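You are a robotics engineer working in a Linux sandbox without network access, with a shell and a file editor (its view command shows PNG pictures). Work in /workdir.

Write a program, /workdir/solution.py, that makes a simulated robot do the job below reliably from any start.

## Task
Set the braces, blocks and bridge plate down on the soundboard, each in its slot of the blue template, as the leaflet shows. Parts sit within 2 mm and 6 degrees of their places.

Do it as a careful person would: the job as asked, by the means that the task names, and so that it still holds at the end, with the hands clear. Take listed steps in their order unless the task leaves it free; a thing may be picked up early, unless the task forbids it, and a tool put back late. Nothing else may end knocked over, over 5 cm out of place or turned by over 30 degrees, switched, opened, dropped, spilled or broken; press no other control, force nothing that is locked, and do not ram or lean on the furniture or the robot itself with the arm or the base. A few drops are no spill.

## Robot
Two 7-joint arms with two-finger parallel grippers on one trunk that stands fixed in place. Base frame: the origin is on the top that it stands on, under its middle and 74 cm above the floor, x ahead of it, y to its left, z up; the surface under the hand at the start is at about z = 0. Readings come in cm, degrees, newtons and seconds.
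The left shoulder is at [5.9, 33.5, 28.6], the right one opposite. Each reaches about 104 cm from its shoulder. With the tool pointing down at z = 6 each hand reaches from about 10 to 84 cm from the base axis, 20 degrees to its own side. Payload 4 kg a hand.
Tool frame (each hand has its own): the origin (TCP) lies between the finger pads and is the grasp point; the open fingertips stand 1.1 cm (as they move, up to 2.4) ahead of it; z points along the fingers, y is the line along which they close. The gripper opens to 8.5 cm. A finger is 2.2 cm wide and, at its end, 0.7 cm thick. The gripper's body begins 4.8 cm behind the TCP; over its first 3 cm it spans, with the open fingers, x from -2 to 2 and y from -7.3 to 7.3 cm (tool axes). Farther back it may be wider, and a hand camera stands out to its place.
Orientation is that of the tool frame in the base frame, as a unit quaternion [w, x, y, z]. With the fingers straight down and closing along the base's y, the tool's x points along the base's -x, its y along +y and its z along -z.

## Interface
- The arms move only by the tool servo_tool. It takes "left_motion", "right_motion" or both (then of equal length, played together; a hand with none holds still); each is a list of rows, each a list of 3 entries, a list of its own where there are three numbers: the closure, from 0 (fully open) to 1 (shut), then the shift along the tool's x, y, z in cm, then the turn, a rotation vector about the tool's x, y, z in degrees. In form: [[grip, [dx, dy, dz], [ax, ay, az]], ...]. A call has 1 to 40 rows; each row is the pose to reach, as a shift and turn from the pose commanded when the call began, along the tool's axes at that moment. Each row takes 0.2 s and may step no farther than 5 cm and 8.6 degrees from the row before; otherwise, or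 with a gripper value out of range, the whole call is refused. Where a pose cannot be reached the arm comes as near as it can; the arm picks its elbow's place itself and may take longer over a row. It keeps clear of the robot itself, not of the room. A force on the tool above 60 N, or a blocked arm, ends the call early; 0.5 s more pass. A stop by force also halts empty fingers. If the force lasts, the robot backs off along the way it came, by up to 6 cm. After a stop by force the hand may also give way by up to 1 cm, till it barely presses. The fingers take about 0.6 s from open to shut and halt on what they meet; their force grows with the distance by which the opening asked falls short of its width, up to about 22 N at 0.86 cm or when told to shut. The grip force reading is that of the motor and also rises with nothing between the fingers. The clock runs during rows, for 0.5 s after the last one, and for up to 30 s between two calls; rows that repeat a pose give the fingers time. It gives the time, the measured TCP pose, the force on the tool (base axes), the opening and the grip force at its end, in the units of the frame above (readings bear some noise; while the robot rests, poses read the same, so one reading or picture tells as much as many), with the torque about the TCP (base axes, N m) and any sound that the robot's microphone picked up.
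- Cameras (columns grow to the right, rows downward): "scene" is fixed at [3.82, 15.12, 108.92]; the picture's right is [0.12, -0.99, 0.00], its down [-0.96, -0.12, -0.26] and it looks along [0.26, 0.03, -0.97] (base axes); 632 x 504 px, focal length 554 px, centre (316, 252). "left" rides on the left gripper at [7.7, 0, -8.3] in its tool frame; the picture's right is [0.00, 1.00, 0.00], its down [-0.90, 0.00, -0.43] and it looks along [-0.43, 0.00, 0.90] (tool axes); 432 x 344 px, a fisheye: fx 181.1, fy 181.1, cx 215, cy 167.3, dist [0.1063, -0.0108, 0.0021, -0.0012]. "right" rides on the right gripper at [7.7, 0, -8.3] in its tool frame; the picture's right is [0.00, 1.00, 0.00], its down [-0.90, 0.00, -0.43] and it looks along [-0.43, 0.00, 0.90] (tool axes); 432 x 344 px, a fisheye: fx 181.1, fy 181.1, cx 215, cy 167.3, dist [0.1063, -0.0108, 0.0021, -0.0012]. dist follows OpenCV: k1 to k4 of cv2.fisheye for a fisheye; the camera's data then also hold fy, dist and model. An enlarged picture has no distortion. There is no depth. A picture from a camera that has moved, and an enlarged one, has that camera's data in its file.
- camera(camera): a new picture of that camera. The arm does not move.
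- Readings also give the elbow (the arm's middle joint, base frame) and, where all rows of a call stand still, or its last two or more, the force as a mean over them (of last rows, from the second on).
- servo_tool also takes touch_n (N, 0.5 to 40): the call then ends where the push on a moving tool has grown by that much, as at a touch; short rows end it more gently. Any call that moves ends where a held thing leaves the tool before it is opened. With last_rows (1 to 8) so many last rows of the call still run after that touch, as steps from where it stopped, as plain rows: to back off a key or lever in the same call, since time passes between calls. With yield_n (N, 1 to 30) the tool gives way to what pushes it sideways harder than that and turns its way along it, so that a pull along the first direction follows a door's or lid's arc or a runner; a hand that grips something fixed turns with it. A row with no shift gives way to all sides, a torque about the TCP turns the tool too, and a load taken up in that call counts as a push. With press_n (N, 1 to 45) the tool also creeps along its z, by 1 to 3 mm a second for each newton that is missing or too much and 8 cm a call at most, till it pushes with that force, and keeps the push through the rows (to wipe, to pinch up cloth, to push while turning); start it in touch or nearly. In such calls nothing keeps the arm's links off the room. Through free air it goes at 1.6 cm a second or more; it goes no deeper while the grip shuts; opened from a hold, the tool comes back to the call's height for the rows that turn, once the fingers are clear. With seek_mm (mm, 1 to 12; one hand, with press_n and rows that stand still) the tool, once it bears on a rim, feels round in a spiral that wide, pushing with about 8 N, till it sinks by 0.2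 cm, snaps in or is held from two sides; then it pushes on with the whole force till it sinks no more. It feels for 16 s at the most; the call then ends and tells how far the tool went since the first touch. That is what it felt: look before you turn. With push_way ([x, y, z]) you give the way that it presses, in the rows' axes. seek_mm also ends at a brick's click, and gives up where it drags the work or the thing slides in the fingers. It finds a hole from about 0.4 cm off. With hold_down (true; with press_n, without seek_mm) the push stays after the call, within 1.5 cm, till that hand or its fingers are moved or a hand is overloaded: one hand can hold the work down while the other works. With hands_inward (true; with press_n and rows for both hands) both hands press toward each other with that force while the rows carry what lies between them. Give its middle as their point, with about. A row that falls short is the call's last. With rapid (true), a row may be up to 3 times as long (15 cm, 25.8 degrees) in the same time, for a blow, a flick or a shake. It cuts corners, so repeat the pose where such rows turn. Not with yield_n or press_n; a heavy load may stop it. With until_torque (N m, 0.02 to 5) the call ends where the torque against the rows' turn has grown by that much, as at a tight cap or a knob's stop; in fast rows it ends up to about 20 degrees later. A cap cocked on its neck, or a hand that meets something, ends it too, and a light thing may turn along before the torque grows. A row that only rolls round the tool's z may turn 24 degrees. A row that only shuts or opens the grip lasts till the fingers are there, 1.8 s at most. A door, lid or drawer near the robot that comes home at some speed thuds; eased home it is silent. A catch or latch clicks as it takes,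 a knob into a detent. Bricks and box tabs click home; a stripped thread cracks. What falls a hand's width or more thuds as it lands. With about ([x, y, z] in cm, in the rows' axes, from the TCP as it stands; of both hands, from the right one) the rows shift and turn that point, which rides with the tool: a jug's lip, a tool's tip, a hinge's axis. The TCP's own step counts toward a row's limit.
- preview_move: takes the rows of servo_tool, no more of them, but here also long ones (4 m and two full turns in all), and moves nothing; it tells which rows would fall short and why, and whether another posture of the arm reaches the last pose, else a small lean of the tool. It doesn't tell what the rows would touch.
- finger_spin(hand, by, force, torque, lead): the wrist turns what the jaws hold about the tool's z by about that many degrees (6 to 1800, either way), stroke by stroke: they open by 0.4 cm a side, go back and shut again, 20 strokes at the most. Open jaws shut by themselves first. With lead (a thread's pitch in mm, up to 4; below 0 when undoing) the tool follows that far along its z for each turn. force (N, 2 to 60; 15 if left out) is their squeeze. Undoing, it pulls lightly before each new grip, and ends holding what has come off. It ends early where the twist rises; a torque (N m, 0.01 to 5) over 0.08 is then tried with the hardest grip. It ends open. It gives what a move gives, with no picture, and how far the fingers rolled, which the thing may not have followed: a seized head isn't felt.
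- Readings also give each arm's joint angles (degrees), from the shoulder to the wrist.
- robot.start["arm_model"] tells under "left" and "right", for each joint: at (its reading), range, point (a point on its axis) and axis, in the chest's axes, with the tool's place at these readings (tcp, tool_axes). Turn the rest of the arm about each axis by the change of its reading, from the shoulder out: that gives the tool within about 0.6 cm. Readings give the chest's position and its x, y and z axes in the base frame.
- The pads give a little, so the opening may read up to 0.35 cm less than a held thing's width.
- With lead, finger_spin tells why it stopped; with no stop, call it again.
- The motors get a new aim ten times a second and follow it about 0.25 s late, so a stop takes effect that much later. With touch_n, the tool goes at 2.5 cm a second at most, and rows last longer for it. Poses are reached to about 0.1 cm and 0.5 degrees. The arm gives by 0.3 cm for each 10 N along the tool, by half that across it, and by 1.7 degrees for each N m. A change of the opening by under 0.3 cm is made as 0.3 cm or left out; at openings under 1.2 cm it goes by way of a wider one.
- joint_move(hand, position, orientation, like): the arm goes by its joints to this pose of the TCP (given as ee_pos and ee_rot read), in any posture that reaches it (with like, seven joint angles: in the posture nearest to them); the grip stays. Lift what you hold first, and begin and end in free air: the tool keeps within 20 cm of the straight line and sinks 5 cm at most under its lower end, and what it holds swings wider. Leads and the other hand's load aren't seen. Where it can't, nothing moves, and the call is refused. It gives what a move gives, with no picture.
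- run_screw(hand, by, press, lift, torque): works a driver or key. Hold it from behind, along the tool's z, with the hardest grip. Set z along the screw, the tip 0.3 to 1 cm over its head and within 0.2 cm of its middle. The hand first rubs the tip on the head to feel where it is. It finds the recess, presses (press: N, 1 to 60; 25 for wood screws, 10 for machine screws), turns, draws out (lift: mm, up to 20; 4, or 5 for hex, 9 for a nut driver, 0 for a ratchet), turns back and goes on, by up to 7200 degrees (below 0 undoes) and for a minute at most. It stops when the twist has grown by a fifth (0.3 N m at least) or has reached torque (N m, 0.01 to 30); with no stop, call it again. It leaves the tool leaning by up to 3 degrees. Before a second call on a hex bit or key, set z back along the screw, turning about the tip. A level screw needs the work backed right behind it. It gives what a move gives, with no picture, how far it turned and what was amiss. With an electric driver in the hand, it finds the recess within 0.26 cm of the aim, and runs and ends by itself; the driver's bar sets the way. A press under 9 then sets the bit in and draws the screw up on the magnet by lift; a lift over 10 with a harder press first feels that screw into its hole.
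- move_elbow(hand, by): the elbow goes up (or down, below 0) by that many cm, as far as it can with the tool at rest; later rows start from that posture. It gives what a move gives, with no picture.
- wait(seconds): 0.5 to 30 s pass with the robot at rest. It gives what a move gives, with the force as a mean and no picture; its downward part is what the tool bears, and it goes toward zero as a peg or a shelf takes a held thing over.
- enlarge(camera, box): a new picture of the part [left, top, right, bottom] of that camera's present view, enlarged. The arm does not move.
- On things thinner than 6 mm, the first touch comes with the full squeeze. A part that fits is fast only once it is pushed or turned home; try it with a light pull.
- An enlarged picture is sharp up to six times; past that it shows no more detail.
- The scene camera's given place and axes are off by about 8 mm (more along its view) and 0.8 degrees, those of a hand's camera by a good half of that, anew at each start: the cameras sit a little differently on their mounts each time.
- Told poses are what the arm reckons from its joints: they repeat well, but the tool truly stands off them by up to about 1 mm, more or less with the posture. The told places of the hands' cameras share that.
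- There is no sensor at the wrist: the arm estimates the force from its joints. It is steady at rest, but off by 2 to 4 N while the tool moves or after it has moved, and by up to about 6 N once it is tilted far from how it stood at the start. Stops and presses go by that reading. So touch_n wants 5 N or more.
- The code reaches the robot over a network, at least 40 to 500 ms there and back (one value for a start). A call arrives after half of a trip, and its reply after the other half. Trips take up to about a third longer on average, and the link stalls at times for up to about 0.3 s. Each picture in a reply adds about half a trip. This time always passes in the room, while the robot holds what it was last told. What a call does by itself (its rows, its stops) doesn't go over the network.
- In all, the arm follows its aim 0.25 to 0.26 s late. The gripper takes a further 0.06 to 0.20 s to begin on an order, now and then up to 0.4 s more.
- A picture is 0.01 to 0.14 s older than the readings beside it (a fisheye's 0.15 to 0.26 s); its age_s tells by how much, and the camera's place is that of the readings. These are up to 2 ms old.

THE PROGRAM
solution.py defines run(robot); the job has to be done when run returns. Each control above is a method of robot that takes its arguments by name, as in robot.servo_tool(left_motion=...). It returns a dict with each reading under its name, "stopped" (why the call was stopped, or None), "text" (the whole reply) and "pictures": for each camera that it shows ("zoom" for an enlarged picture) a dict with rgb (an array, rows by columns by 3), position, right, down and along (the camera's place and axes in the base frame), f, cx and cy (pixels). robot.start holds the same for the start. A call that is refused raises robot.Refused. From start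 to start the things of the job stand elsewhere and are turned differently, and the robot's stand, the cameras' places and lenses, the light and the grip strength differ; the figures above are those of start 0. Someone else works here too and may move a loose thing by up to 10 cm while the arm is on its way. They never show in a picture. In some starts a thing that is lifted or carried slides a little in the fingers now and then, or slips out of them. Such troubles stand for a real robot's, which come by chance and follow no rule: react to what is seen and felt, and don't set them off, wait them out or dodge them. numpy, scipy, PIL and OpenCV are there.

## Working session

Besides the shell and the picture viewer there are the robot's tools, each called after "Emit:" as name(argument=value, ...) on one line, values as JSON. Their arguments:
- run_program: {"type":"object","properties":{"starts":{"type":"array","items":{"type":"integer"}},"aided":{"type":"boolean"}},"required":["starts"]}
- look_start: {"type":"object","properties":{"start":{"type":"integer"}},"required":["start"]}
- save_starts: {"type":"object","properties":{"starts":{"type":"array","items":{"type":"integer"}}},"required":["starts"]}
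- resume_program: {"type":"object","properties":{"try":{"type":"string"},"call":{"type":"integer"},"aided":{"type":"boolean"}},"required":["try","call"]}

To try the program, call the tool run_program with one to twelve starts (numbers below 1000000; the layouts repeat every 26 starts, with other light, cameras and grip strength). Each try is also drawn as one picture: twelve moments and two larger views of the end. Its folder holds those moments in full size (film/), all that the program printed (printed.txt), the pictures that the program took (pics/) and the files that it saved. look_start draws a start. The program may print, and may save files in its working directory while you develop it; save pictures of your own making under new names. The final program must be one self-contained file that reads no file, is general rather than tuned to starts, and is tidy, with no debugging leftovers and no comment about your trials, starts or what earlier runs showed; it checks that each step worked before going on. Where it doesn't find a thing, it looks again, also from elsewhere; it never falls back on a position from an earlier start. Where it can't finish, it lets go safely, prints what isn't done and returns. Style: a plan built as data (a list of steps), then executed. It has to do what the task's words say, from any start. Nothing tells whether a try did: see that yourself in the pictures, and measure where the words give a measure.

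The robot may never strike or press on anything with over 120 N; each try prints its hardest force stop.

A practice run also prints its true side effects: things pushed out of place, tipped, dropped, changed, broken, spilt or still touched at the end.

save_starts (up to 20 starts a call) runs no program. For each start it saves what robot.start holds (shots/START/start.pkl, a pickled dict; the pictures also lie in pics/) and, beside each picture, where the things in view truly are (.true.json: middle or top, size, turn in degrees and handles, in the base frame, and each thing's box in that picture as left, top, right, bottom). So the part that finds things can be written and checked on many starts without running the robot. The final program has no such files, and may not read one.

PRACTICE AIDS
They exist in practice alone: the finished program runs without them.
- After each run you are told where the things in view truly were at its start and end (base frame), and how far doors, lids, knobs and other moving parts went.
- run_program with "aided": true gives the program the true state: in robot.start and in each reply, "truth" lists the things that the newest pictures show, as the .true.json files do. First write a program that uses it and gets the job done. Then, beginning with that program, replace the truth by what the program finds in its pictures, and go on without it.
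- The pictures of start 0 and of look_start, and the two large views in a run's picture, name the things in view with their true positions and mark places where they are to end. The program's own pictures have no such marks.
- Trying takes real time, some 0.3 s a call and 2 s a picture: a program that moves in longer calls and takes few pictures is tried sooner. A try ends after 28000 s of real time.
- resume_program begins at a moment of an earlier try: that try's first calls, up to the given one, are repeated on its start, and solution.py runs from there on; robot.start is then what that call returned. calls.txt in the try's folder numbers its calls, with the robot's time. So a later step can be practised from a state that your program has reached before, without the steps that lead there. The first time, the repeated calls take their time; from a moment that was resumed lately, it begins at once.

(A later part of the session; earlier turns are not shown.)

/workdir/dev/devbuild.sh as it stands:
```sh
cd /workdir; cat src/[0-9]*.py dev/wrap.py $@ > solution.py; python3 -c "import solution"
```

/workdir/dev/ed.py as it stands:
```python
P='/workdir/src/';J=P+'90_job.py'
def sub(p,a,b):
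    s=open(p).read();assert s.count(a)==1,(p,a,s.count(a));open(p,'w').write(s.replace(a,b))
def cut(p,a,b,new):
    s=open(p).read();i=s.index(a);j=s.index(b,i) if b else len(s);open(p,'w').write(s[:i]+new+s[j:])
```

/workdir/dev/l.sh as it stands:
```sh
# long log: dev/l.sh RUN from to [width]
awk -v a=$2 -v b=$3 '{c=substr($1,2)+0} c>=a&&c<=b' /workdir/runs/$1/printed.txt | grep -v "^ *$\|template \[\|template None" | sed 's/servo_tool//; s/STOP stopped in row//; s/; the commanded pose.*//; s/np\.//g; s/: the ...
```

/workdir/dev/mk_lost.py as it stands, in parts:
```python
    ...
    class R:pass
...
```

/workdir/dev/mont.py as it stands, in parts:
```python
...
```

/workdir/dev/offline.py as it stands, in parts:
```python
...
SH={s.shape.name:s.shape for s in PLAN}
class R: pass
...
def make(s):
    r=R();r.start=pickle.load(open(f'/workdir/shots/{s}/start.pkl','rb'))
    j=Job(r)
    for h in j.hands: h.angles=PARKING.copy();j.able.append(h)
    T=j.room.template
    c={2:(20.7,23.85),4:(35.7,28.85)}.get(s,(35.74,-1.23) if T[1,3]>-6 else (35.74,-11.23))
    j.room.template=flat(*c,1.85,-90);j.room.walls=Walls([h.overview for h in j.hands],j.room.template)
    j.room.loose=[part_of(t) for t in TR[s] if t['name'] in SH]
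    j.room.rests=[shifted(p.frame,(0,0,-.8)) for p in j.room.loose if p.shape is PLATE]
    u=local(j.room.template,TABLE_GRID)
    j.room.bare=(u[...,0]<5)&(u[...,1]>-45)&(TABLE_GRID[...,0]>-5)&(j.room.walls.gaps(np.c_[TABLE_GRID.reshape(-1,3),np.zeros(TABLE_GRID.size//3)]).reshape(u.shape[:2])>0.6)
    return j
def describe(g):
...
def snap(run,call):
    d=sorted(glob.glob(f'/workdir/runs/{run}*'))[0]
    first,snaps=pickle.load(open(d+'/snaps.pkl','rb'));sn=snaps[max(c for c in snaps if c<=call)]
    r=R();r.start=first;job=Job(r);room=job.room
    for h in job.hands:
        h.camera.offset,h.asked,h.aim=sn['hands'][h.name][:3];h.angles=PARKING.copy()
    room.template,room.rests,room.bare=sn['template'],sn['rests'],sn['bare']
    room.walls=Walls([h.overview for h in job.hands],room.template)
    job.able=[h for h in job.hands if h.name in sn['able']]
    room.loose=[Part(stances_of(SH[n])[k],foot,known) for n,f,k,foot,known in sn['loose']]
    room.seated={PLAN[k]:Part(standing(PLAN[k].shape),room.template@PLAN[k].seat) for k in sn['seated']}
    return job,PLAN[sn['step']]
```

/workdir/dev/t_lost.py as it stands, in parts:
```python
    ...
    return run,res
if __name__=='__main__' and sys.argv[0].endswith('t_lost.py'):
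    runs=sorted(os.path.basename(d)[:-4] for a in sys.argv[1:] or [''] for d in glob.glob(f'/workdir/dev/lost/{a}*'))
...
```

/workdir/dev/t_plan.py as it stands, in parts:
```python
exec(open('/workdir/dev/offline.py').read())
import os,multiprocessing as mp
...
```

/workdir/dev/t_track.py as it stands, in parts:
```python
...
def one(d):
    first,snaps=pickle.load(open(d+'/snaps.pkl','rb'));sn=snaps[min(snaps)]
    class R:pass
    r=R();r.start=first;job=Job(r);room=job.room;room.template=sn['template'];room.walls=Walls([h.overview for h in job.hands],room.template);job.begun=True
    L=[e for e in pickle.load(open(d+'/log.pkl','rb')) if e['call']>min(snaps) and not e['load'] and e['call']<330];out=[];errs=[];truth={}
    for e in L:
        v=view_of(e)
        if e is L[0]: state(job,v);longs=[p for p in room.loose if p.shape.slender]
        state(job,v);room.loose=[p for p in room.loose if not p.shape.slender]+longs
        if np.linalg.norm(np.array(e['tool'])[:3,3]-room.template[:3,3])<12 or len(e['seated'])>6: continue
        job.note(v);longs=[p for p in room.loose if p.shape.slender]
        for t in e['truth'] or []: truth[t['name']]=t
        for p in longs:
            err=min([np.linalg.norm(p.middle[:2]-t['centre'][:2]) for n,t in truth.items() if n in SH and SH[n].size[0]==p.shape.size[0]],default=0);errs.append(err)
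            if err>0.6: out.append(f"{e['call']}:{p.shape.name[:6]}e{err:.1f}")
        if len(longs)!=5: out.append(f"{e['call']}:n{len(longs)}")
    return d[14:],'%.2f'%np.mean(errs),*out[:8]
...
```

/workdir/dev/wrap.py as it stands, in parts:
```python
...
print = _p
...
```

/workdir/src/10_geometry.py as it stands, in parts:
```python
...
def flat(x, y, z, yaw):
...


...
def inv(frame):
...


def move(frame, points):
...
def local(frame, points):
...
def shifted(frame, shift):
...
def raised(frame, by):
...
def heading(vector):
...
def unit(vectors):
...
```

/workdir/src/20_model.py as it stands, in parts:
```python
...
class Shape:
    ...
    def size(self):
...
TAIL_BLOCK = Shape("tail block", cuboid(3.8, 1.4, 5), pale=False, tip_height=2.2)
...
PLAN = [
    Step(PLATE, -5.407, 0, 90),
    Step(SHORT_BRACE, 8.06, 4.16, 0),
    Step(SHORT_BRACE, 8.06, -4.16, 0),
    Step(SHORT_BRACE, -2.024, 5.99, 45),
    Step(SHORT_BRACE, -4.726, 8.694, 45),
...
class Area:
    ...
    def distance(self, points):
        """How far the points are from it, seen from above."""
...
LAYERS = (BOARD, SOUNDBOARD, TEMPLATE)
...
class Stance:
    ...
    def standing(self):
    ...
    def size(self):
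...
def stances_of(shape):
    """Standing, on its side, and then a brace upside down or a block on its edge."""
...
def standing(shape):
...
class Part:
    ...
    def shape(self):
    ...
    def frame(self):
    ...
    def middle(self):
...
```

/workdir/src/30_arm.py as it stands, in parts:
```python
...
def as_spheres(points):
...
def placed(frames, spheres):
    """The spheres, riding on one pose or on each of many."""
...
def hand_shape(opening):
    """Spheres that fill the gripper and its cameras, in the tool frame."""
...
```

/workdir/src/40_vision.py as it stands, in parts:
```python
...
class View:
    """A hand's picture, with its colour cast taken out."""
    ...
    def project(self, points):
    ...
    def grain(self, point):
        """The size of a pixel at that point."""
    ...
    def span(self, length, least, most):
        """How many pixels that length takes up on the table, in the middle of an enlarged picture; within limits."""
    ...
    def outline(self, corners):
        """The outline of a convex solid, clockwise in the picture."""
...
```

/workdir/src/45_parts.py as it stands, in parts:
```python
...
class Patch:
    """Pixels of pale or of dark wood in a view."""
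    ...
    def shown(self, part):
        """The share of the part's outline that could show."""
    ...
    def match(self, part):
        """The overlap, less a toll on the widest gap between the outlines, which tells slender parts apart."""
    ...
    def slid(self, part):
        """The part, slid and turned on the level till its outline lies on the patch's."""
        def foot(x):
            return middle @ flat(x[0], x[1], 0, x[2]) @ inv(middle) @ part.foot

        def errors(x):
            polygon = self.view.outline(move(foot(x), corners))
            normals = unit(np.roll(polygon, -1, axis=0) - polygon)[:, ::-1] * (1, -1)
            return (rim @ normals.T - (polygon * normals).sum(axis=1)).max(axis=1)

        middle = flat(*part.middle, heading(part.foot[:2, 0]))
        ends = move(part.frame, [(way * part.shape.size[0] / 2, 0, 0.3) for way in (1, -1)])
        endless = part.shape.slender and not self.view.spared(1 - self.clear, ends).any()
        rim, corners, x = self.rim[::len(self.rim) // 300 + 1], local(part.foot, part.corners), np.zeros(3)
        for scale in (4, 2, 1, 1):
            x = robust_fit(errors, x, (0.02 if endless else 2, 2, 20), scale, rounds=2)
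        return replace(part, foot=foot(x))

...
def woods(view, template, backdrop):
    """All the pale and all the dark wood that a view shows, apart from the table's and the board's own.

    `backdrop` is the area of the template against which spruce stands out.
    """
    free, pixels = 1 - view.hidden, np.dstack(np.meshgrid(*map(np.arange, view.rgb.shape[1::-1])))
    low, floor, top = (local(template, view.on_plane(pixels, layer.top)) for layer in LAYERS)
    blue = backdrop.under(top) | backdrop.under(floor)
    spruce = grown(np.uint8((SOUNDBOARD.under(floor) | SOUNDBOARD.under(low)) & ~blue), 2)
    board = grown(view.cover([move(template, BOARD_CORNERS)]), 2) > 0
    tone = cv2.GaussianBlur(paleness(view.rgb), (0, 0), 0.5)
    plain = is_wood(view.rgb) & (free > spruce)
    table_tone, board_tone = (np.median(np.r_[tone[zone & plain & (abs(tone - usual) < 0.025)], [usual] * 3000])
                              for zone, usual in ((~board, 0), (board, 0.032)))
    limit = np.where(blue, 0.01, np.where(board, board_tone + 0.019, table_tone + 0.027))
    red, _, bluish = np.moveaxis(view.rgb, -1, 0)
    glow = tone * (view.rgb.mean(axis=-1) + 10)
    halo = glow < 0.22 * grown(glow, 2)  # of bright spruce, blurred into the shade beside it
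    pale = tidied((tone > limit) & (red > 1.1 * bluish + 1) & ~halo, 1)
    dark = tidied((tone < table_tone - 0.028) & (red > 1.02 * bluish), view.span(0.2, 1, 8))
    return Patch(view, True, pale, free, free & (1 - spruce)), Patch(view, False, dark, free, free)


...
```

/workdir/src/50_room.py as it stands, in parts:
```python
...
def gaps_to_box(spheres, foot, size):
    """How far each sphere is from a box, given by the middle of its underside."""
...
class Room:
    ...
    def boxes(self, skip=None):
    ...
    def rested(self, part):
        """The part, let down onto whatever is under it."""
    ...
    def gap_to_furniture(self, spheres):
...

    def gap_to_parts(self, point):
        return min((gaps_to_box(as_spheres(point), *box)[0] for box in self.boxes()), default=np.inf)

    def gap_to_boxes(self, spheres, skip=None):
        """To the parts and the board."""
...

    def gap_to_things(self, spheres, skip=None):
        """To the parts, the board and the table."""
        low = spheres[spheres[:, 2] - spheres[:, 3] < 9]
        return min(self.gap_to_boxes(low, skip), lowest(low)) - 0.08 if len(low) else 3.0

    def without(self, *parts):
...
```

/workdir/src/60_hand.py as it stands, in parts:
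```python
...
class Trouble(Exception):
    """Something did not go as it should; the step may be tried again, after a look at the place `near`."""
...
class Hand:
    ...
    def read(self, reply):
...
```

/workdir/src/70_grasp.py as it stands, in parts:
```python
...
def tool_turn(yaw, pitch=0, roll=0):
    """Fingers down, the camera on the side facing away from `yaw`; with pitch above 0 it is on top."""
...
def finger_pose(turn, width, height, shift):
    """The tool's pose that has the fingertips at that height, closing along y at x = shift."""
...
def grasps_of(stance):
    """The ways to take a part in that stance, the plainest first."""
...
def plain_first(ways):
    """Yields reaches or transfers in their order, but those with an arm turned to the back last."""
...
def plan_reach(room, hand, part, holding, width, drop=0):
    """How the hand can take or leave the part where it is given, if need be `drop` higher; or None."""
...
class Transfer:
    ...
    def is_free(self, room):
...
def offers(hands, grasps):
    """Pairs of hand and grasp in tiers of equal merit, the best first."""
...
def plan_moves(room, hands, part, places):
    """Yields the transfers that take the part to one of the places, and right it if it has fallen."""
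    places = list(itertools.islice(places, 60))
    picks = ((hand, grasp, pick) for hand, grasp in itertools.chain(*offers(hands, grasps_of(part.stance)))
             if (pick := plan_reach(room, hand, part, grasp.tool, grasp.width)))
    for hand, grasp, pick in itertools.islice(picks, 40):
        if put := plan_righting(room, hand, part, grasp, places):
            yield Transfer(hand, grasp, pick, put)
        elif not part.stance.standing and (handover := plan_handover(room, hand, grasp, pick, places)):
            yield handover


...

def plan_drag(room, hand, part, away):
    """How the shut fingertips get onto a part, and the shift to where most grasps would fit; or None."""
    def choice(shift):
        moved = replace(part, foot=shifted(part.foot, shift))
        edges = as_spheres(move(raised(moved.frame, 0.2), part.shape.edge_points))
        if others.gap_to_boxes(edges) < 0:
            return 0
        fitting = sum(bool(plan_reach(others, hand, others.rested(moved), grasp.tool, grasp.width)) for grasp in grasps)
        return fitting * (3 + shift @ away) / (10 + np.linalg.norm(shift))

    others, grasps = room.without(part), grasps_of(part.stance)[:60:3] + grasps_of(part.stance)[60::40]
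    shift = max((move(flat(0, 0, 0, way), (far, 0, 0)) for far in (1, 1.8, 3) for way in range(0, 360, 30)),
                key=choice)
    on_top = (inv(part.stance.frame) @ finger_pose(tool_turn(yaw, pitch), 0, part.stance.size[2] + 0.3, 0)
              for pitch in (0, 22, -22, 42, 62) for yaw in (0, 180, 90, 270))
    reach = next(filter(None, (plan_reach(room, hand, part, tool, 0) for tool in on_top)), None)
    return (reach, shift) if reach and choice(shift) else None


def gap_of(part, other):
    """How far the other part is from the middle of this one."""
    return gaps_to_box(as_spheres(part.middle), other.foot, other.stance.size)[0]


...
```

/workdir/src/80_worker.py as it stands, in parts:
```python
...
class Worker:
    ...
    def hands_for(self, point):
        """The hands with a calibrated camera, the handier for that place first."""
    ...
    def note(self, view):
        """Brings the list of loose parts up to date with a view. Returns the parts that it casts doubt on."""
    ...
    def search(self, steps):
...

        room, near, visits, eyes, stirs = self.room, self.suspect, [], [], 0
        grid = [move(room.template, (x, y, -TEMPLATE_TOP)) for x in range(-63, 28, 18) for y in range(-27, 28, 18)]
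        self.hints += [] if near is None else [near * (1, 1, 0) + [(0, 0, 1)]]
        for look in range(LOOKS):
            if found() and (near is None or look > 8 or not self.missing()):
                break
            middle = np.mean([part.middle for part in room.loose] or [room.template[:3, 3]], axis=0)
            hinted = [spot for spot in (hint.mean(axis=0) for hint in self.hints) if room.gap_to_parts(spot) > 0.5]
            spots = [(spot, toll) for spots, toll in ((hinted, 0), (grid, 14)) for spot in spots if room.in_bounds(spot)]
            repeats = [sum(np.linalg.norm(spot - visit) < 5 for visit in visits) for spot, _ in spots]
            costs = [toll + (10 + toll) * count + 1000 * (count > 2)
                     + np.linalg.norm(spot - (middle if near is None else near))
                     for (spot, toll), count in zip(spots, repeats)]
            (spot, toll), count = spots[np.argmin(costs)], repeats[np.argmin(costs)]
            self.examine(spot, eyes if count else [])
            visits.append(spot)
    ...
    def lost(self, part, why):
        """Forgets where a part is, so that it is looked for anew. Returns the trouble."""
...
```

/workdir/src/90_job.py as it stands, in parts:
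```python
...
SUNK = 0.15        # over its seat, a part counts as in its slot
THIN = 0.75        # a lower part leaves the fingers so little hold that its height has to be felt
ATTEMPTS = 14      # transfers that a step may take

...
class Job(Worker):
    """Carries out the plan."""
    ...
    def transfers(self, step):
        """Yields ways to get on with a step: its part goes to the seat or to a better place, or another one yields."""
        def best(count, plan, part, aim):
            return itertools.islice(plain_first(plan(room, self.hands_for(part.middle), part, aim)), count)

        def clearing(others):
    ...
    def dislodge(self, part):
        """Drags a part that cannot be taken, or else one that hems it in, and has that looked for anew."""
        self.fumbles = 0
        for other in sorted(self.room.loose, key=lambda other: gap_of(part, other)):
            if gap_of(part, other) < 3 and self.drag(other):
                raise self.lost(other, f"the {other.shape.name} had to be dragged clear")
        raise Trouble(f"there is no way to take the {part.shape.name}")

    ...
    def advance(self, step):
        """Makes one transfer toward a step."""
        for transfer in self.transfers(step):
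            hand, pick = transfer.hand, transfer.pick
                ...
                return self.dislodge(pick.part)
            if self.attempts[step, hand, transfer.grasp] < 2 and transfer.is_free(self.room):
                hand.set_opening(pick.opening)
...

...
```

View /tmp/a.png

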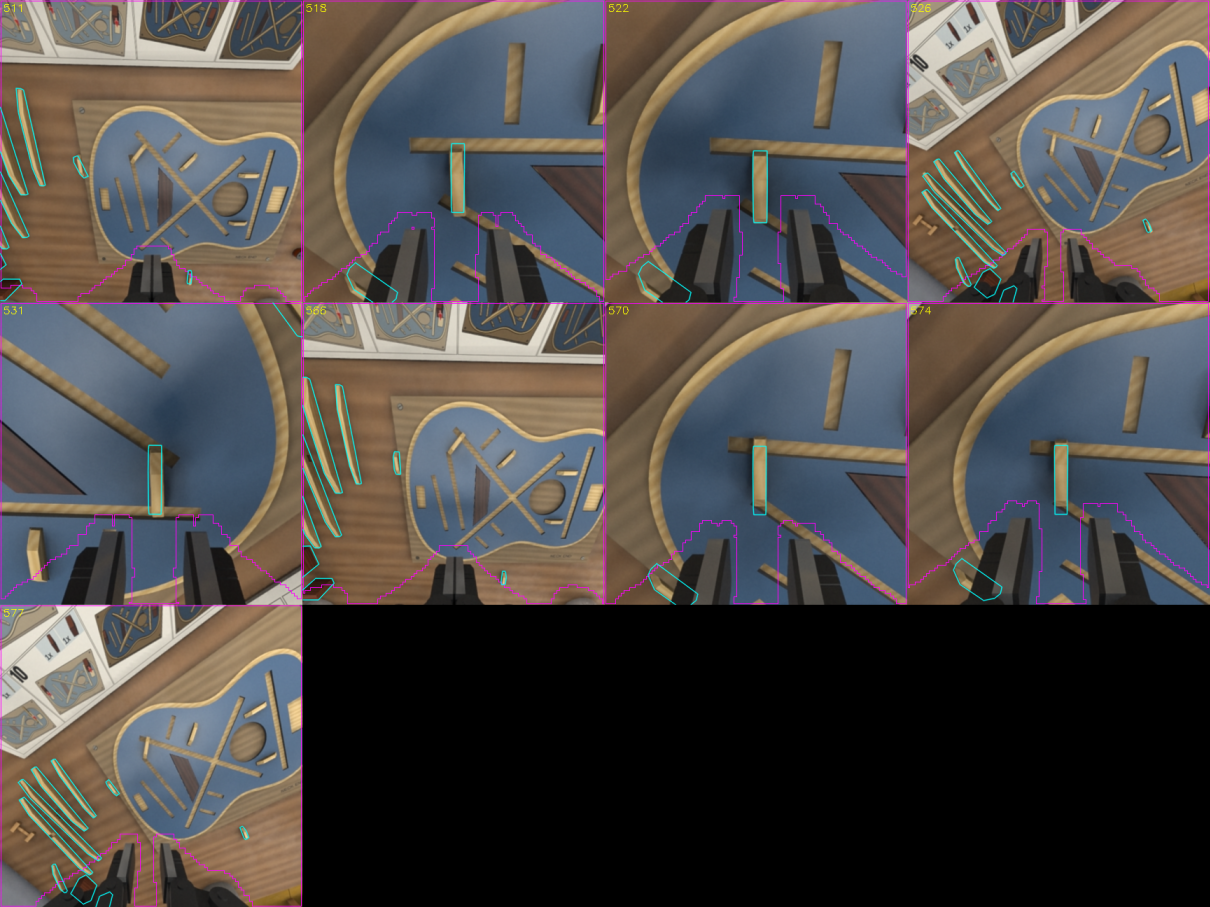

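```bash
cd /workdir; cat > dev/t_rev.py <<'E'
# usage: t_rev.py RUN x,y calls... -- replays the check of the known part nearest to x,y
exec(open('/workdir/dev/offline.py').read())
def load(run):
    d=sorted(glob.glob(f'/workdir/runs/{run}*'))[0]
    first,snaps=pickle.load(open(d+'/snaps.pkl','rb'));r=R();r.start=first;job=Job(r);job.begun=True
    return job,{e['call']:e for e in pickle.load(open(d+'/log.pkl','rb'))}
def restore(job,e):
    room=job.room;h=[h for h in job.hands if h.name==e['hand']][0]
    h.camera.offset,h.camera.gains=e['offset'],e['gains']
    room.template,room.rests=e['template'],e['rests']
    room.loose=[Part(stances_of(SH[n])[k],foot,known,k>0 or foot[2,3]>1) for n,f,k,foot,known in e['loose']]
    room.seated={PLAN[k]:Part(standing(PLAN[k].shape),room.template@PLAN[k].seat) for k in e['seated']}
    v=View(e['picture'],h.camera,e['tool']);s=v.rgb.shape[:2];v.hidden=np.unpackbits(e['hidden'])[:s[0]*s[1]].reshape(s)
    return v
def pd(p): return '%s/%d %s %.0f'%(p.shape.name,stances_of(p.shape).index(p.stance),p.foot[:3,3],heading(p.foot[:2,0]))
if __name__=='__main__' and sys.argv[0].endswith('t_rev.py'):
    np.set_printoptions(precision=2)
    job,L=load(sys.argv[1]);xy=np.array([float(x) for x in sys.argv[2].split(',')]);ims=[]
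    for c in map(int,sys.argv[3:]):
        e=L[c];v=restore(job,e);room=job.room
        part=min(room.loose,key=lambda p:np.linalg.norm(p.middle[:2]-xy));was=copy.copy(part)
        seen=[];at0=Patch.at
        def at(p,q):
            r=at0(p,q)
            if q is part: seen.append(r)
            return r
        Patch.at=at;doubted=job.note(v);Patch.at=at0
        t=min((t for t in e['truth'] if t['name'] in SH and SH[t['name']].size[0]==part.shape.size[0]),key=lambda t:np.linalg.norm(t['centre'][:2]-xy))
        print(c,pd(was),'->',pd(part),'DOUBT' if part in doubted else '' if part in room.loose else 'GONE',['%.2f %.2f shown %.2f'%(p.match(was),p.match(part),p.shown(part)) for p in seen],'true',t['centre'],t['yaw'],t['tilt'])
        im=np.ascontiguousarray(e['picture']['rgb'][...,::-1]);ov=im.copy()
        if seen: ov[seen[0].clear==0]//=2;ov[seen[0].mask>0]=(0,0,255)
        for p,col in ((was,(255,255,0)),(part,(0,255,0))): cv2.polylines(ov,[v.outline(p.corners).round().astype(np.int32)],True,col,1)
        ce=v.project(was.middle);rad=int(min(170,max(45,(part.shape.size.max()/2+2.5)/v.grain(was.middle))))
        M=np.float32([[130/rad,0,130-ce[0]*130/rad],[0,130/rad,130-ce[1]*130/rad]])
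        pair=[cv2.warpAffine(x,M,(260,260)) for x in (im,ov)];cv2.putText(pair[0],str(c),(3,14),0,.45,(0,255,255));ims.append(np.hstack(pair))
    while len(ims)%3: ims.append(0*ims[0])
    cv2.imwrite('/tmp/a.png',np.vstack([np.hstack(ims[k:k+3]) for k in range(0,len(ims),3)]))
E
timeout 200 python3 dev/t_rev.py 038_start19 42.7,-1.4 518 522 531 538 570 574
```

```text
518 short brace/0 [42.83 -1.51  1.85] 135 -> short brace/0 [42.68 -1.37  1.85] 138  ['0.66 0.88 shown 0.76'] true [42.8, -1.5, 2.5] -42.0 0
522 short brace/0 [42.68 -1.37  1.85] 138 -> short brace/0 [42.68 -1.37  1.85] 138 DOUBT ['-0.24 -0.24 shown 0.79'] true [42.8, -1.5, 2.5] -42.0 0
531 short brace/0 [42.64 -1.36  1.85] 137 -> short brace/0 [42.64 -1.36  1.85] 137 DOUBT ['0.67 0.67 shown 0.74'] true [42.8, -1.5, 2.5] -42.0 0
538 short brace/0 [42.88 -1.58  1.85] 138 -> short brace/0 [42.88 -1.58  1.85] 138 GONE ['-0.36 -0.36 shown 0.78'] true [42.8, -1.5, 2.5] -42.0 0
570 short brace/0 [43.23 -1.04  1.85] 139 -> short brace/2 [43.55 -1.33  1.85] 139  ['0.62 0.69 shown 0.65'] true [43.8, -1.5, 2.5] -41.0 0
574 short brace/2 [43.55 -1.33  1.85] 139 -> short brace/2 [43.55 -1.33  1.85] 139 DOUBT ['0.54 0.54 shown 0.70'] true [43.8, -1.5, 2.5] -41.0 0
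```

View /tmp/a.png

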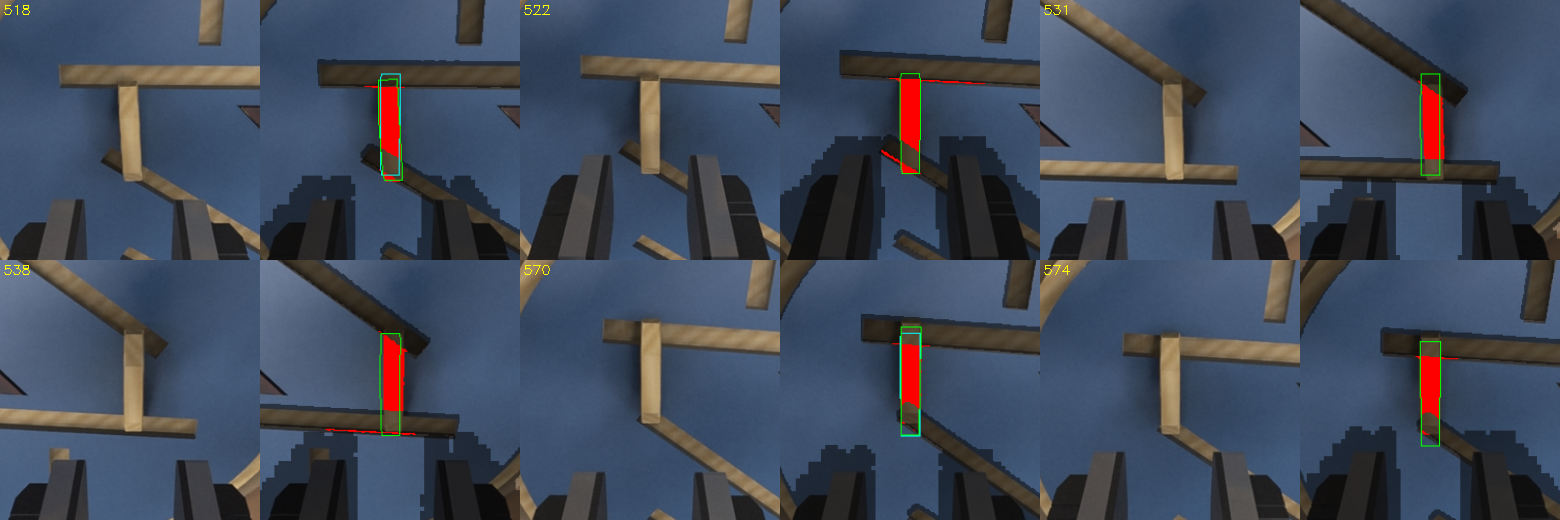

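```bash
cd /workdir; grep -n -A6 "def span" src/40_vision.py; python3 - <<'E'
import glob
exec(open('/workdir/dev/ed.py').read())
F=lambda n:glob.glob(f'/workdir/src/{n}_*')[0]
sub(F(45),"& ~blue), 2)","& ~blue), view.span(0.15, 2, 5))")
sub(F(45),"endless = part.shape.slender and not","endless = self.pale and not")
E
timeout 200 python3 dev/t_rev.py 038_start19 42.7,-1.4 518 522 531 538 570 574; timeout 200 python3 dev/mk_lost.py 038 | tail -3; timeout 200 python3 dev/mk_lost.py 036 | tail -3; ls dev/lost | tr '\n' ' '
```

```text
60:    def span(self, length, least, most):
61-        """How many pixels that length takes up on the table, in the middle of an enlarged picture; within limits."""
62-        return int(np.clip(length / self.grain(self.on_plane(np.divide(self.rgb.shape[1::-1], 2), 1)), least, most))
63-
64-    def outline(self, corners):
65-        """The outline of a convex solid, clockwise in the picture."""
66-        return cv2.convexHull(self.project(corners).astype(np.float32))[:, 0]
518 short brace/0 [42.83 -1.51  1.85] 135 -> short brace/0 [42.74 -1.42  1.85] 138  ['0.75 0.97 shown 0.66'] true [42.8, -1.5, 2.5] -42.0 0
522 short brace/0 [42.68 -1.37  1.85] 138 -> short brace/0 [42.68 -1.36  1.85] 138  ['0.96 0.99 shown 0.69'] true [42.8, -1.5, 2.5] -42.0 0
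531 short brace/0 [42.64 -1.36  1.85] 137 -> short brace/0 [42.72 -1.29  1.85] 138  ['0.67 0.98 shown 0.66'] true [42.8, -1.5, 2.5] -42.0 0
538 short brace/0 [42.88 -1.58  1.85] 138 -> short brace/0 [42.74 -1.32  1.85] 138  ['0.12 1.00 shown 0.64'] true [42.8, -1.5, 2.5] -42.0 0
570 short brace/0 [43.23 -1.04  1.85] 139 -> short brace/0 [43.59 -1.37  1.85] 139  ['0.14 0.98 shown 0.54'] true [43.8, -1.5, 2.5] -41.0 0
574 short brace/2 [43.55 -1.33  1.85] 139 -> short brace/0 [43.65 -1.41  1.85] -41  ['0.13 0.98 shown 0.54'] true [43.8, -1.5, 2.5] -41.0 0
038_start19 25
038_start21 22
038_start22 15
036_start42 1
036_start47 1
036_start48 1
025_start15.pkl 025_start2.pkl 026_start10.pkl 026_start11.pkl 026_start12.pkl 026_start13.pkl 026_start16.pkl 030_start16.pkl 031_start17.pkl 031_start18.pkl 031_start19.pkl 031_start20.pkl 032_start17.pkl 032_start18.pkl 032_start19.pkl 032_start21.pkl 033_start17.pkl 033_start18.pkl 033_start19.pkl 033_start21.pkl 034_start17.pkl 034_start19.pkl 034_start21.pkl 034_start22.pkl 036_start28.pkl 036_start32.pkl 036_start34.pkl 036_start36.pkl 036_start42.pkl 036_start47.pkl 036_start48.pkl 038_start17.pkl 038_start19.pkl 038_start21.pkl 038_start22.pkl 
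```

View /tmp/a.png

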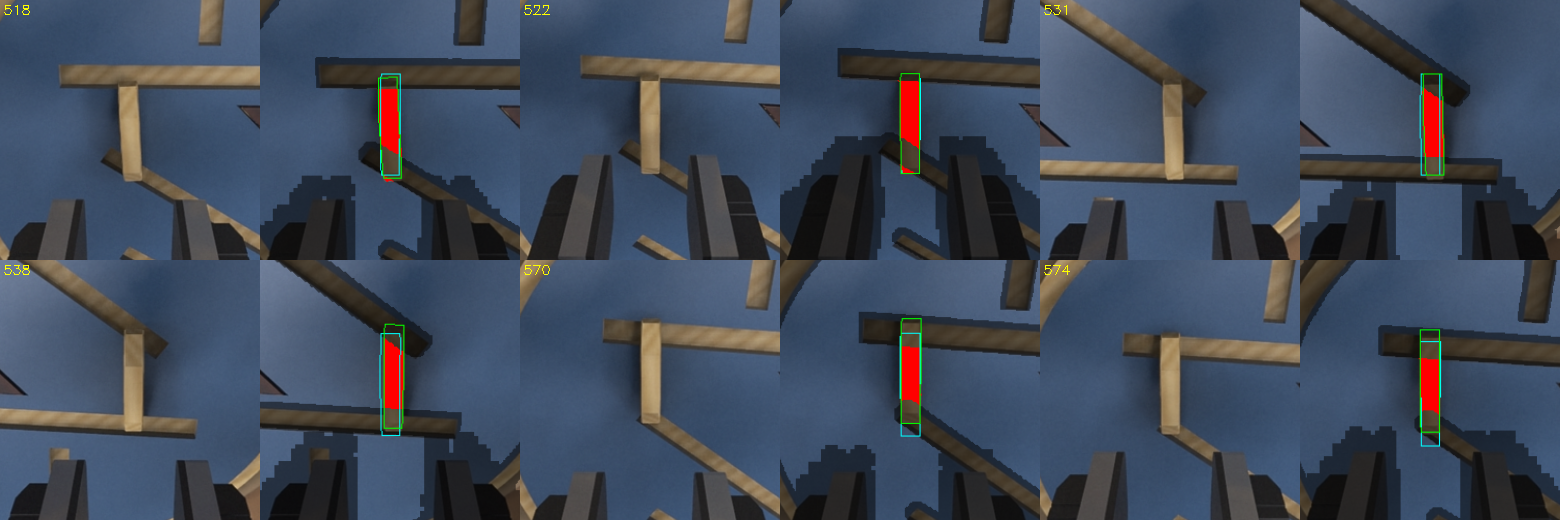

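```bash
cd /workdir; (timeout 500 python3 dev/t_lost.py 03 | tail -4) & cat > /tmp/d5.py <<'E'
exec(open('/workdir/dev/offline.py').read())
job,step=snap('038_start22',1032);room=job.room
print([(p.shape.name,p.stance.falls,p.foot[:3,3],heading(p.foot[:2,0]),p.stance.size) for p in room.loose])
part=[p for p in room.loose if p.shape is TAIL_BLOCK][0]
for hand in job.hands:
    C=Counter()
    for g in grasps_of(part.stance):
        tool=part.frame@g.tool
        sp=placed(tool,hand_shape(round(g.width+0.7,1)))
        a,b=room.gap_to_things(sp,skip=part),room.gap_to_furniture(sp)
        r=plan_reach(room,hand,part,g.tool,g.width)
        C['things' if a<0 else 'furn' if b<0 else 'ok' if r else 'arm']+=1
        if a>0 and b>-1: print(hand.name,describe(g),round(b,1),bool(r))
    print(hand.name,C, plan_drag(room,hand,part,np.zeros(3)) is not None)
    for pitch in (0,22,-22,42,62):
        for yaw in (0,180,90,270):
            t=inv(part.stance.frame) @ finger_pose(tool_turn(yaw, pitch), 0, part.stance.size[2] + 0.3, 0)
            sp=placed(part.frame@t,hand_shape(1.4))
            print((pitch,yaw,round(room.gap_to_furniture(sp),1),int(bool(plan_reach(room,hand,part,t,0)))),end=' ')
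    print()
E
timeout 300 python3 /tmp/d5.py | sed 's/np.float64//g'; wait; python3 dev/lg.py 038_start22 3 0.9 1020-1032
```

```text
[('neck block', 0, array([47. , 37.6,  0. ]), (77.01475999485484), array([4.6, 2.6, 5. ])), ('tail block', 1, array([11.9, 39.3,  0. ]), (-155.83322797951018), array([3.8, 5. , 1.4]))]
left Counter({'furn': 80}) False
(0, 0, (-2.9), 0) (0, 180, (-5.3), 0) (0, 90, (-6.3), 0) (0, 270, (-2.8), 0) (22, 0, (-6.8), 0) (22, 180, (-3.5), 0) (22, 90, (-3.8), 0) (22, 270, (-6.2), 0) (-22, 0, (-5.2), 0) (-22, 180, (-6.8), 0) (-22, 90, (-9.4), 0) (-22, 270, (-3.8), 0) (42, 0, (-6.4), 0) (42, 180, (-5.2), 0) (42, 90, (-3.3), 0) (42, 270, (-11.5), 0) (62, 0, (-5.6), 0) (62, 180, (-7.0), 0) (62, 90, (-2.0), 0) (62, 270, (-15.5), 0) 
right Counter({'furn': 80}) False
(0, 0, (-2.9), 0) (0, 180, (-5.3), 0) (0, 90, (-6.3), 0) (0, 270, (-2.8), 0) (22, 0, (-6.8), 0) (22, 180, (-3.5), 0) (22, 90, (-3.8), 0) (22, 270, (-6.2), 0) (-22, 0, (-5.2), 0) (-22, 180, (-6.8), 0) (-22, 90, (-9.4), 0) (-22, 270, (-3.8), 0) (42, 0, (-6.4), 0) (42, 180, (-5.2), 0) (42, 90, (-3.3), 0) (42, 270, (-11.5), 0) (62, 0, (-5.6), 0) (62, 180, (-7.0), 0) (62, 90, (-2.0), 0) (62, 270, (-15.5), 0) 
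038_start19 ('short brac', 44, -2, 2.5, 0) SaS [552, 566, 577]
038_start22 ('transverse', 42, 2, 2.3, 90) hhh+ [714, 727, 732]
038_start22 ('short tone', 34, 1, 2.2, 0) - [744]
{'+': 315, 'h': 91, 'S': 23, 'a': 13, '-': 28, 'N': 9, 'P': 1}
```

View /tmp/a.png

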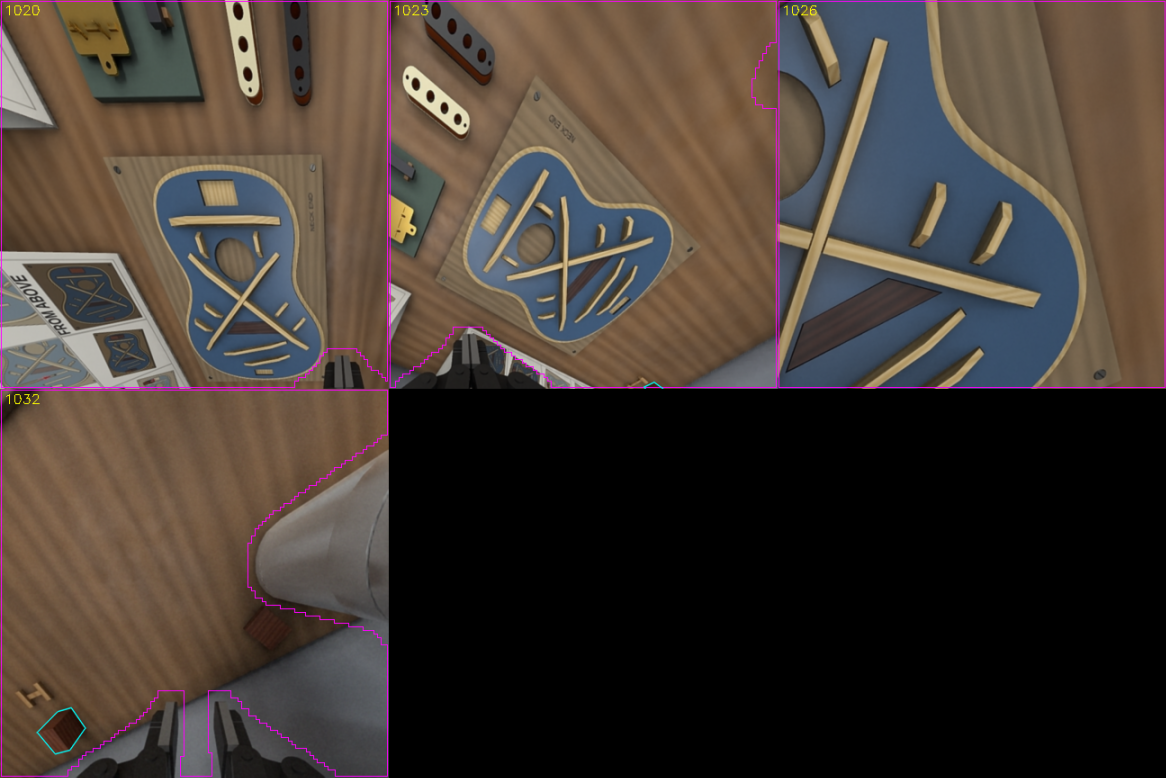

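```bash
cd /workdir; python3 - <<'E'
import glob
exec(open('/workdir/dev/ed.py').read())
F=lambda n:glob.glob(f'/workdir/src/{n}_*')[0]
cut(F(70),'def plan_drag(','def gap_of(','''def plan_drag(room, hand, part, away):
    """How the shut fingertips get onto a part, and the shift to where most grasps would fit; or None."""
    def choice(shift):
        moved = replace(part, foot=shifted(part.foot, shift))
        edges = as_spheres(move(raised(moved.frame, 0.2), part.shape.edge_points))
        if others.gap_to_boxes(edges) < 0 or not plan_reach(others, hand, moved, inv(part.frame) @ reach.tool, 0):
            return 0
        fitting = sum(bool(plan_reach(others, hand, others.rested(moved), grasp.tool, grasp.width)) for grasp in grasps)
        return fitting * (3 + unit(shift) @ away) / (5 + np.linalg.norm(shift))

    others, grasps = room.without(part), grasps_of(part.stance)[:60:3] + grasps_of(part.stance)[60::10][:20]
    on_top = (inv(part.stance.frame) @ finger_pose(tool_turn(yaw, pitch), 0, part.stance.size[2] + 0.3, 0)
              for step in (90, 15) for pitch in (0, 22, -22, 42, 62) for yaw in range(0, 360, step))
    reach = next(filter(None, (plan_reach(room, hand, part, tool, 0) for tool in on_top)), None)
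    shifts = [move(flat(0, 0, 0, way), (far, 0, 0)) for far in (1, 1.8, 3, 6, 10) for way in range(0, 360, 30)]
    shift = reach and max(shifts, key=choice)
    return (reach, shift) if reach and choice(shift) else None


''')
E
cat > /tmp/d5.py <<'E'
exec(open('/workdir/dev/offline.py').read())
job,step=snap('038_start22',1032);room=job.room
part=[p for p in room.loose if p.shape is TAIL_BLOCK][0]
for hand in job.hands:
    t=time.time();r=plan_drag(room,hand,part,np.zeros(3));print(hand.name,r and (r[0].tool[:3,2],r[0].angles,r[1]),time.time()-t)
E
timeout 300 python3 /tmp/d5.py; sh dev/l.sh 038_start17 640 770 140 | grep -v -E "again|touch_n|seated|STEP|near|held" | head -40;  python3 dev/lg.py 038_start17 4 0.75 735 743 750-759 763 770 776 816
```

```text
left (array([-0.7,  0.5, -0.5]), array([  41.7,   51.4,   30. ,  132.5,    0.8,   59.1, -153.7]), array([ 5. , -8.7,  0. ])) 3.4647858142852783
right (array([-0.5,  0.4, -0.7]), array([ 68.3,  60.2,   0. ,  58.7, -48.7,  59.8, 101.1]), array([ 5. , -8.7,  0. ])) 2.194617986679077
[640 403s]    overview +?+++++
[653 411s]    discovered wide cross brace [40.55 29.71  0.  ] 171.6 0.72
[653 411s]    examined [40.71 28.59] 7 []
[656 413s] facing wide cross brace [40.51 29.81  0.  ] -8.4 
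[659 416s] take wide cross brace [40.51 29.81  0.  ] -8.4 left cost 0.0 lean [-0.  0.] x 0.0 open 1.6
[661 417s] Trouble: there is no room for the fingers at the wide cross brace.
[663 418s] take wide cross brace [40.52 29.65  0.  ] -8.1 left cost 1.9 lean [12. -0.] x -1.6 open 1.6
[676 425s]    took w=0.88
[683 430s]    insert True [0.2 0.1 0. ] mm [-0.15 -0.02  0.09] deg dz -0.0 [ 3.   1.9 -1.1]
[692 434s] take slim cross brace [37.12 32.65  0.  ] -4.9 left cost 0.0 lean [-0.  0.] x 0.0 open 2.1
[705 442s]    took w=0.68
[706 443s] BENCH DROP slim cross brace [39.81 25.71 10.11]
[708 444s] Trouble: the slim cross brace slipped out of the fingers.
[712 447s]    overview -+++++?+
[716 449s]    overview +?++++++
[726 456s]    discovered transverse bar [43.64 27.17  0.  ] 177.0 0.83
[726 457s]    discovered long tone bar [42.03 23.99  0.  ] -178.1 0.82
[728 459s]    discovered long tone bar [42.04 23.99  0.  ] -177.7 0.86
[730 461s]    examined [44.63 25.73] 5 [23.8]
[733 464s]    discovered transverse bar [43.75 27.22  0.  ] 176.5 0.79
[733 464s]    discovered long tone bar [42.07 24.04  0.  ] -177.7 0.84
[735 466s]    discovered transverse bar [43.69 27.18  0.  ] -3.0 0.84
[735 466s]    discovered long tone bar [42.08 24.01  0.  ] 2.0 0.86
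[737 468s]    examined [39.38 25.73] 5 [23.8]
[741 472s]    discovered long tone bar [42.04 23.86  0.  ] 1.8 0.93
[743 474s]    discovered wide cross brace FALLEN1 [40.54 25.41  1.57] 151.7 0.94
[743 474s]    examined [39.38 25.73] 6 []
[746 479s] take wide cross brace FALLEN1 [40.54 25.41  1.57] 151.7 left cost 0.8 lean [-0.  0.] x 1.5 open 2.9
[758 489s]    grip missed: 0.00 for 1.50
[759 490s] Trouble: the fingers missed the wide cross brace.
[763 492s]    discovered transverse bar [43.65 27.17  0.  ] 177.4 0.87
[765 494s]    discovered long tone bar FALLEN1 [42.06 23.7   0.  ] 3.0 0.92
[767 496s]    discovered long tone bar FALLEN1 [42.06 23.68  0.  ] 3.2 0.92
[767 497s]    examined [40.27 25.35] 5 [23.8]
[770 499s]    discovered wide cross brace FALLEN1 [39.79 23.91  0.  ] 154.4 0.76
```

View /tmp/a.png

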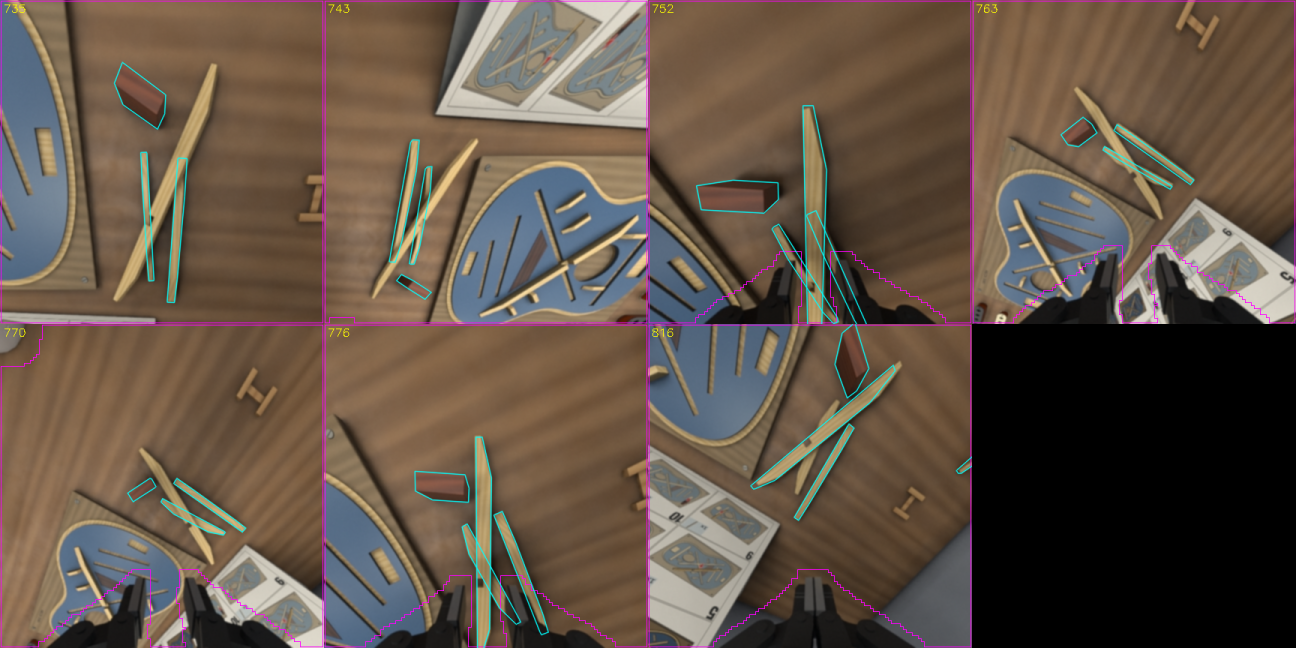

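```bash
cd /workdir; python3 - <<'E'
import glob
exec(open('/workdir/dev/ed.py').read())
F=lambda n:glob.glob(f'/workdir/src/{n}_*')[0]
sub(J,"THIN = 0.75        #","THIN = 1.0         #")
sub(J,"ATTEMPTS = 14 ","ATTEMPTS = 24 ")
sub(J,'''            return itertools.islice(plain_first(plan(room, self.hands_for(part.middle), part, aim)), count)
''','''            ways = plan(room, self.hands_for(part.middle), part, aim)
            fresh = (way for way in ways if self.attempts[step, way.hand, way.grasp] < 2)
            return itertools.islice(plain_first(fresh), count)
''')
sub(J,"if self.attempts[step, hand, transfer.grasp] < 2 and transfer.is_free(self.room):","if transfer.is_free(self.room):")
sub(J,'''raise Trouble(f"there is no way to take the {part.shape.name}")''','''raise self.lost(part, f"there is no way to take the {part.shape.name}")''')
cut(F(50),"    def gap_to_parts(self, point):","    def gap_to_things(",'''    def gap_to_parts(self, spheres, skip=None):
        return min((gaps_to_box(spheres, *box).min() for box in self.boxes(skip)), default=np.inf)

    def gap_to_boxes(self, spheres, skip=None):
        """To the parts and the board."""
        spots = local(self.template, spheres[:, :3])
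        gaps = [np.hypot(area.distance(spots), np.maximum(spheres[:, 2] - area.top, 0)) - spheres[:, 3]
                for area in LAYERS]
        return min(np.min(gaps), self.gap_to_parts(spheres, skip))

''')
sub(F(80),"if room.gap_to_parts(spot) > 0.5]","if room.gap_to_parts(as_spheres(spot)) > 0.5]")
sub(F(70),'''    places = list(itertools.islice(places, 60))
    picks = ((hand, grasp, pick) for hand, grasp in itertools.chain(*offers(hands, grasps_of(part.stance)))
             if (pick := plan_reach(room, hand, part, grasp.tool, grasp.width)))
    for hand, grasp, pick in itertools.islice(picks, 40):
''','''    def tightness(way):
        _, grasp, pick = way
        gap = room.gap_to_parts(placed(pick.tool, hand_shape(round(grasp.width, 1))), skip=part)
        return (gap < 0.9) + (gap < 1.6)

    places = list(itertools.islice(places, 60))
    picks = ((hand, grasp, pick) for hand, grasp in itertools.chain(*offers(hands, grasps_of(part.stance)))
             if (pick := plan_reach(room, hand, part, grasp.tool, grasp.width)))
    for hand, grasp, pick in sorted(itertools.islice(picks, 50), key=tightness):
''')
E
grep -n "gap_to_parts" src/*; cat > /tmp/d5.py <<'E'
exec(open('/workdir/dev/t_rev.py').read().split("if __name__")[0])
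job,step=snap('038_start17',760);_,L=load('038_start17')
for c in (748,772,840):
    c=min(k for k in L if k>=c);restore(job,L[c]);room=job.room;job.begun=True
    for p in room.loose: p.tumbled=False
    t=time.time()
    for w in itertools.islice(job.transfers(PLAN[8]),3): print(c,pd(w.pick.part),w.hand.name,describe(w.grasp),'relay' if w.relay else '',round(time.time()-t,1))
E
timeout 300 python3 /tmp/d5.py
```

```text
src/50_room.py:113:    def gap_to_parts(self, spheres, skip=None):
src/50_room.py:121:        return min(np.min(gaps), self.gap_to_parts(spheres, skip))
src/70_grasp.py:221:        gap = room.gap_to_parts(placed(pick.tool, hand_shape(round(grasp.width, 1))), skip=part)
src/80_worker.py:265:            hinted = [spot for spot in (hint.mean(axis=0) for hint in self.hints) if room.gap_to_parts(as_spheres(spot)) > 0.5]
748 wide cross brace/1 [40.5 25.4  1.6] 152 left cost0.8 lean(-0,-90) x1.5 w1.5 relay 2.0
748 wide cross brace/1 [40.5 25.4  1.6] 152 left cost1.2 lean(-12,-78) x-0.4 w1.5 relay 2.0
748 wide cross brace/1 [40.5 25.4  1.6] 152 left cost1.2 lean(12,-78) x0.4 w1.5 relay 2.0
772 wide cross brace/1 [39.8 23.9  0. ] 154 left cost1.5 lean(0,-90) x-3.0 w1.5 relay 1.7
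772 wide cross brace/1 [39.8 23.9  0. ] 154 left cost2.5 lean(0,-90) x-5.0 w1.5 relay 1.7
772 wide cross brace/1 [39.8 23.9  0. ] 154 left cost2.7 lean(-12,-78) x-3.4 w1.5 relay 1.8
840 wide cross brace/1 [38.8 24.4  0. ] 155 left cost2.5 lean(0,-90) x-5.0 w1.5 relay 1.8
840 wide cross brace/1 [38.8 24.4  0. ] 155 left cost3.7 lean(-12,-78) x-5.4 w1.5 relay 1.8
840 wide cross brace/1 [38.8 24.4  0. ] 155 left cost3.8 lean(0,-90) x-7.5 w1.5 relay 1.9
```

```bash
cd /workdir; sed -i 's/        return (gap < 0.9) + (gap < 1.6)/        return -np.digitize(gap, (0.9, 1.6))/' src/70_grasp.py; timeout 300 python3 /tmp/d5.py | head -3; sh dev/devbuild.sh dev/bench.py
```

```text
748 wide cross brace/1 [40.5 25.4  1.6] 152 left cost0.8 lean(-0,-90) x1.5 w1.5 relay 2.0
748 wide cross brace/1 [40.5 25.4  1.6] 152 left cost1.2 lean(-12,-78) x-0.4 w1.5 relay 2.0
748 wide cross brace/1 [40.5 25.4  1.6] 152 left cost1.2 lean(12,-78) x0.4 w1.5 relay 2.0
```

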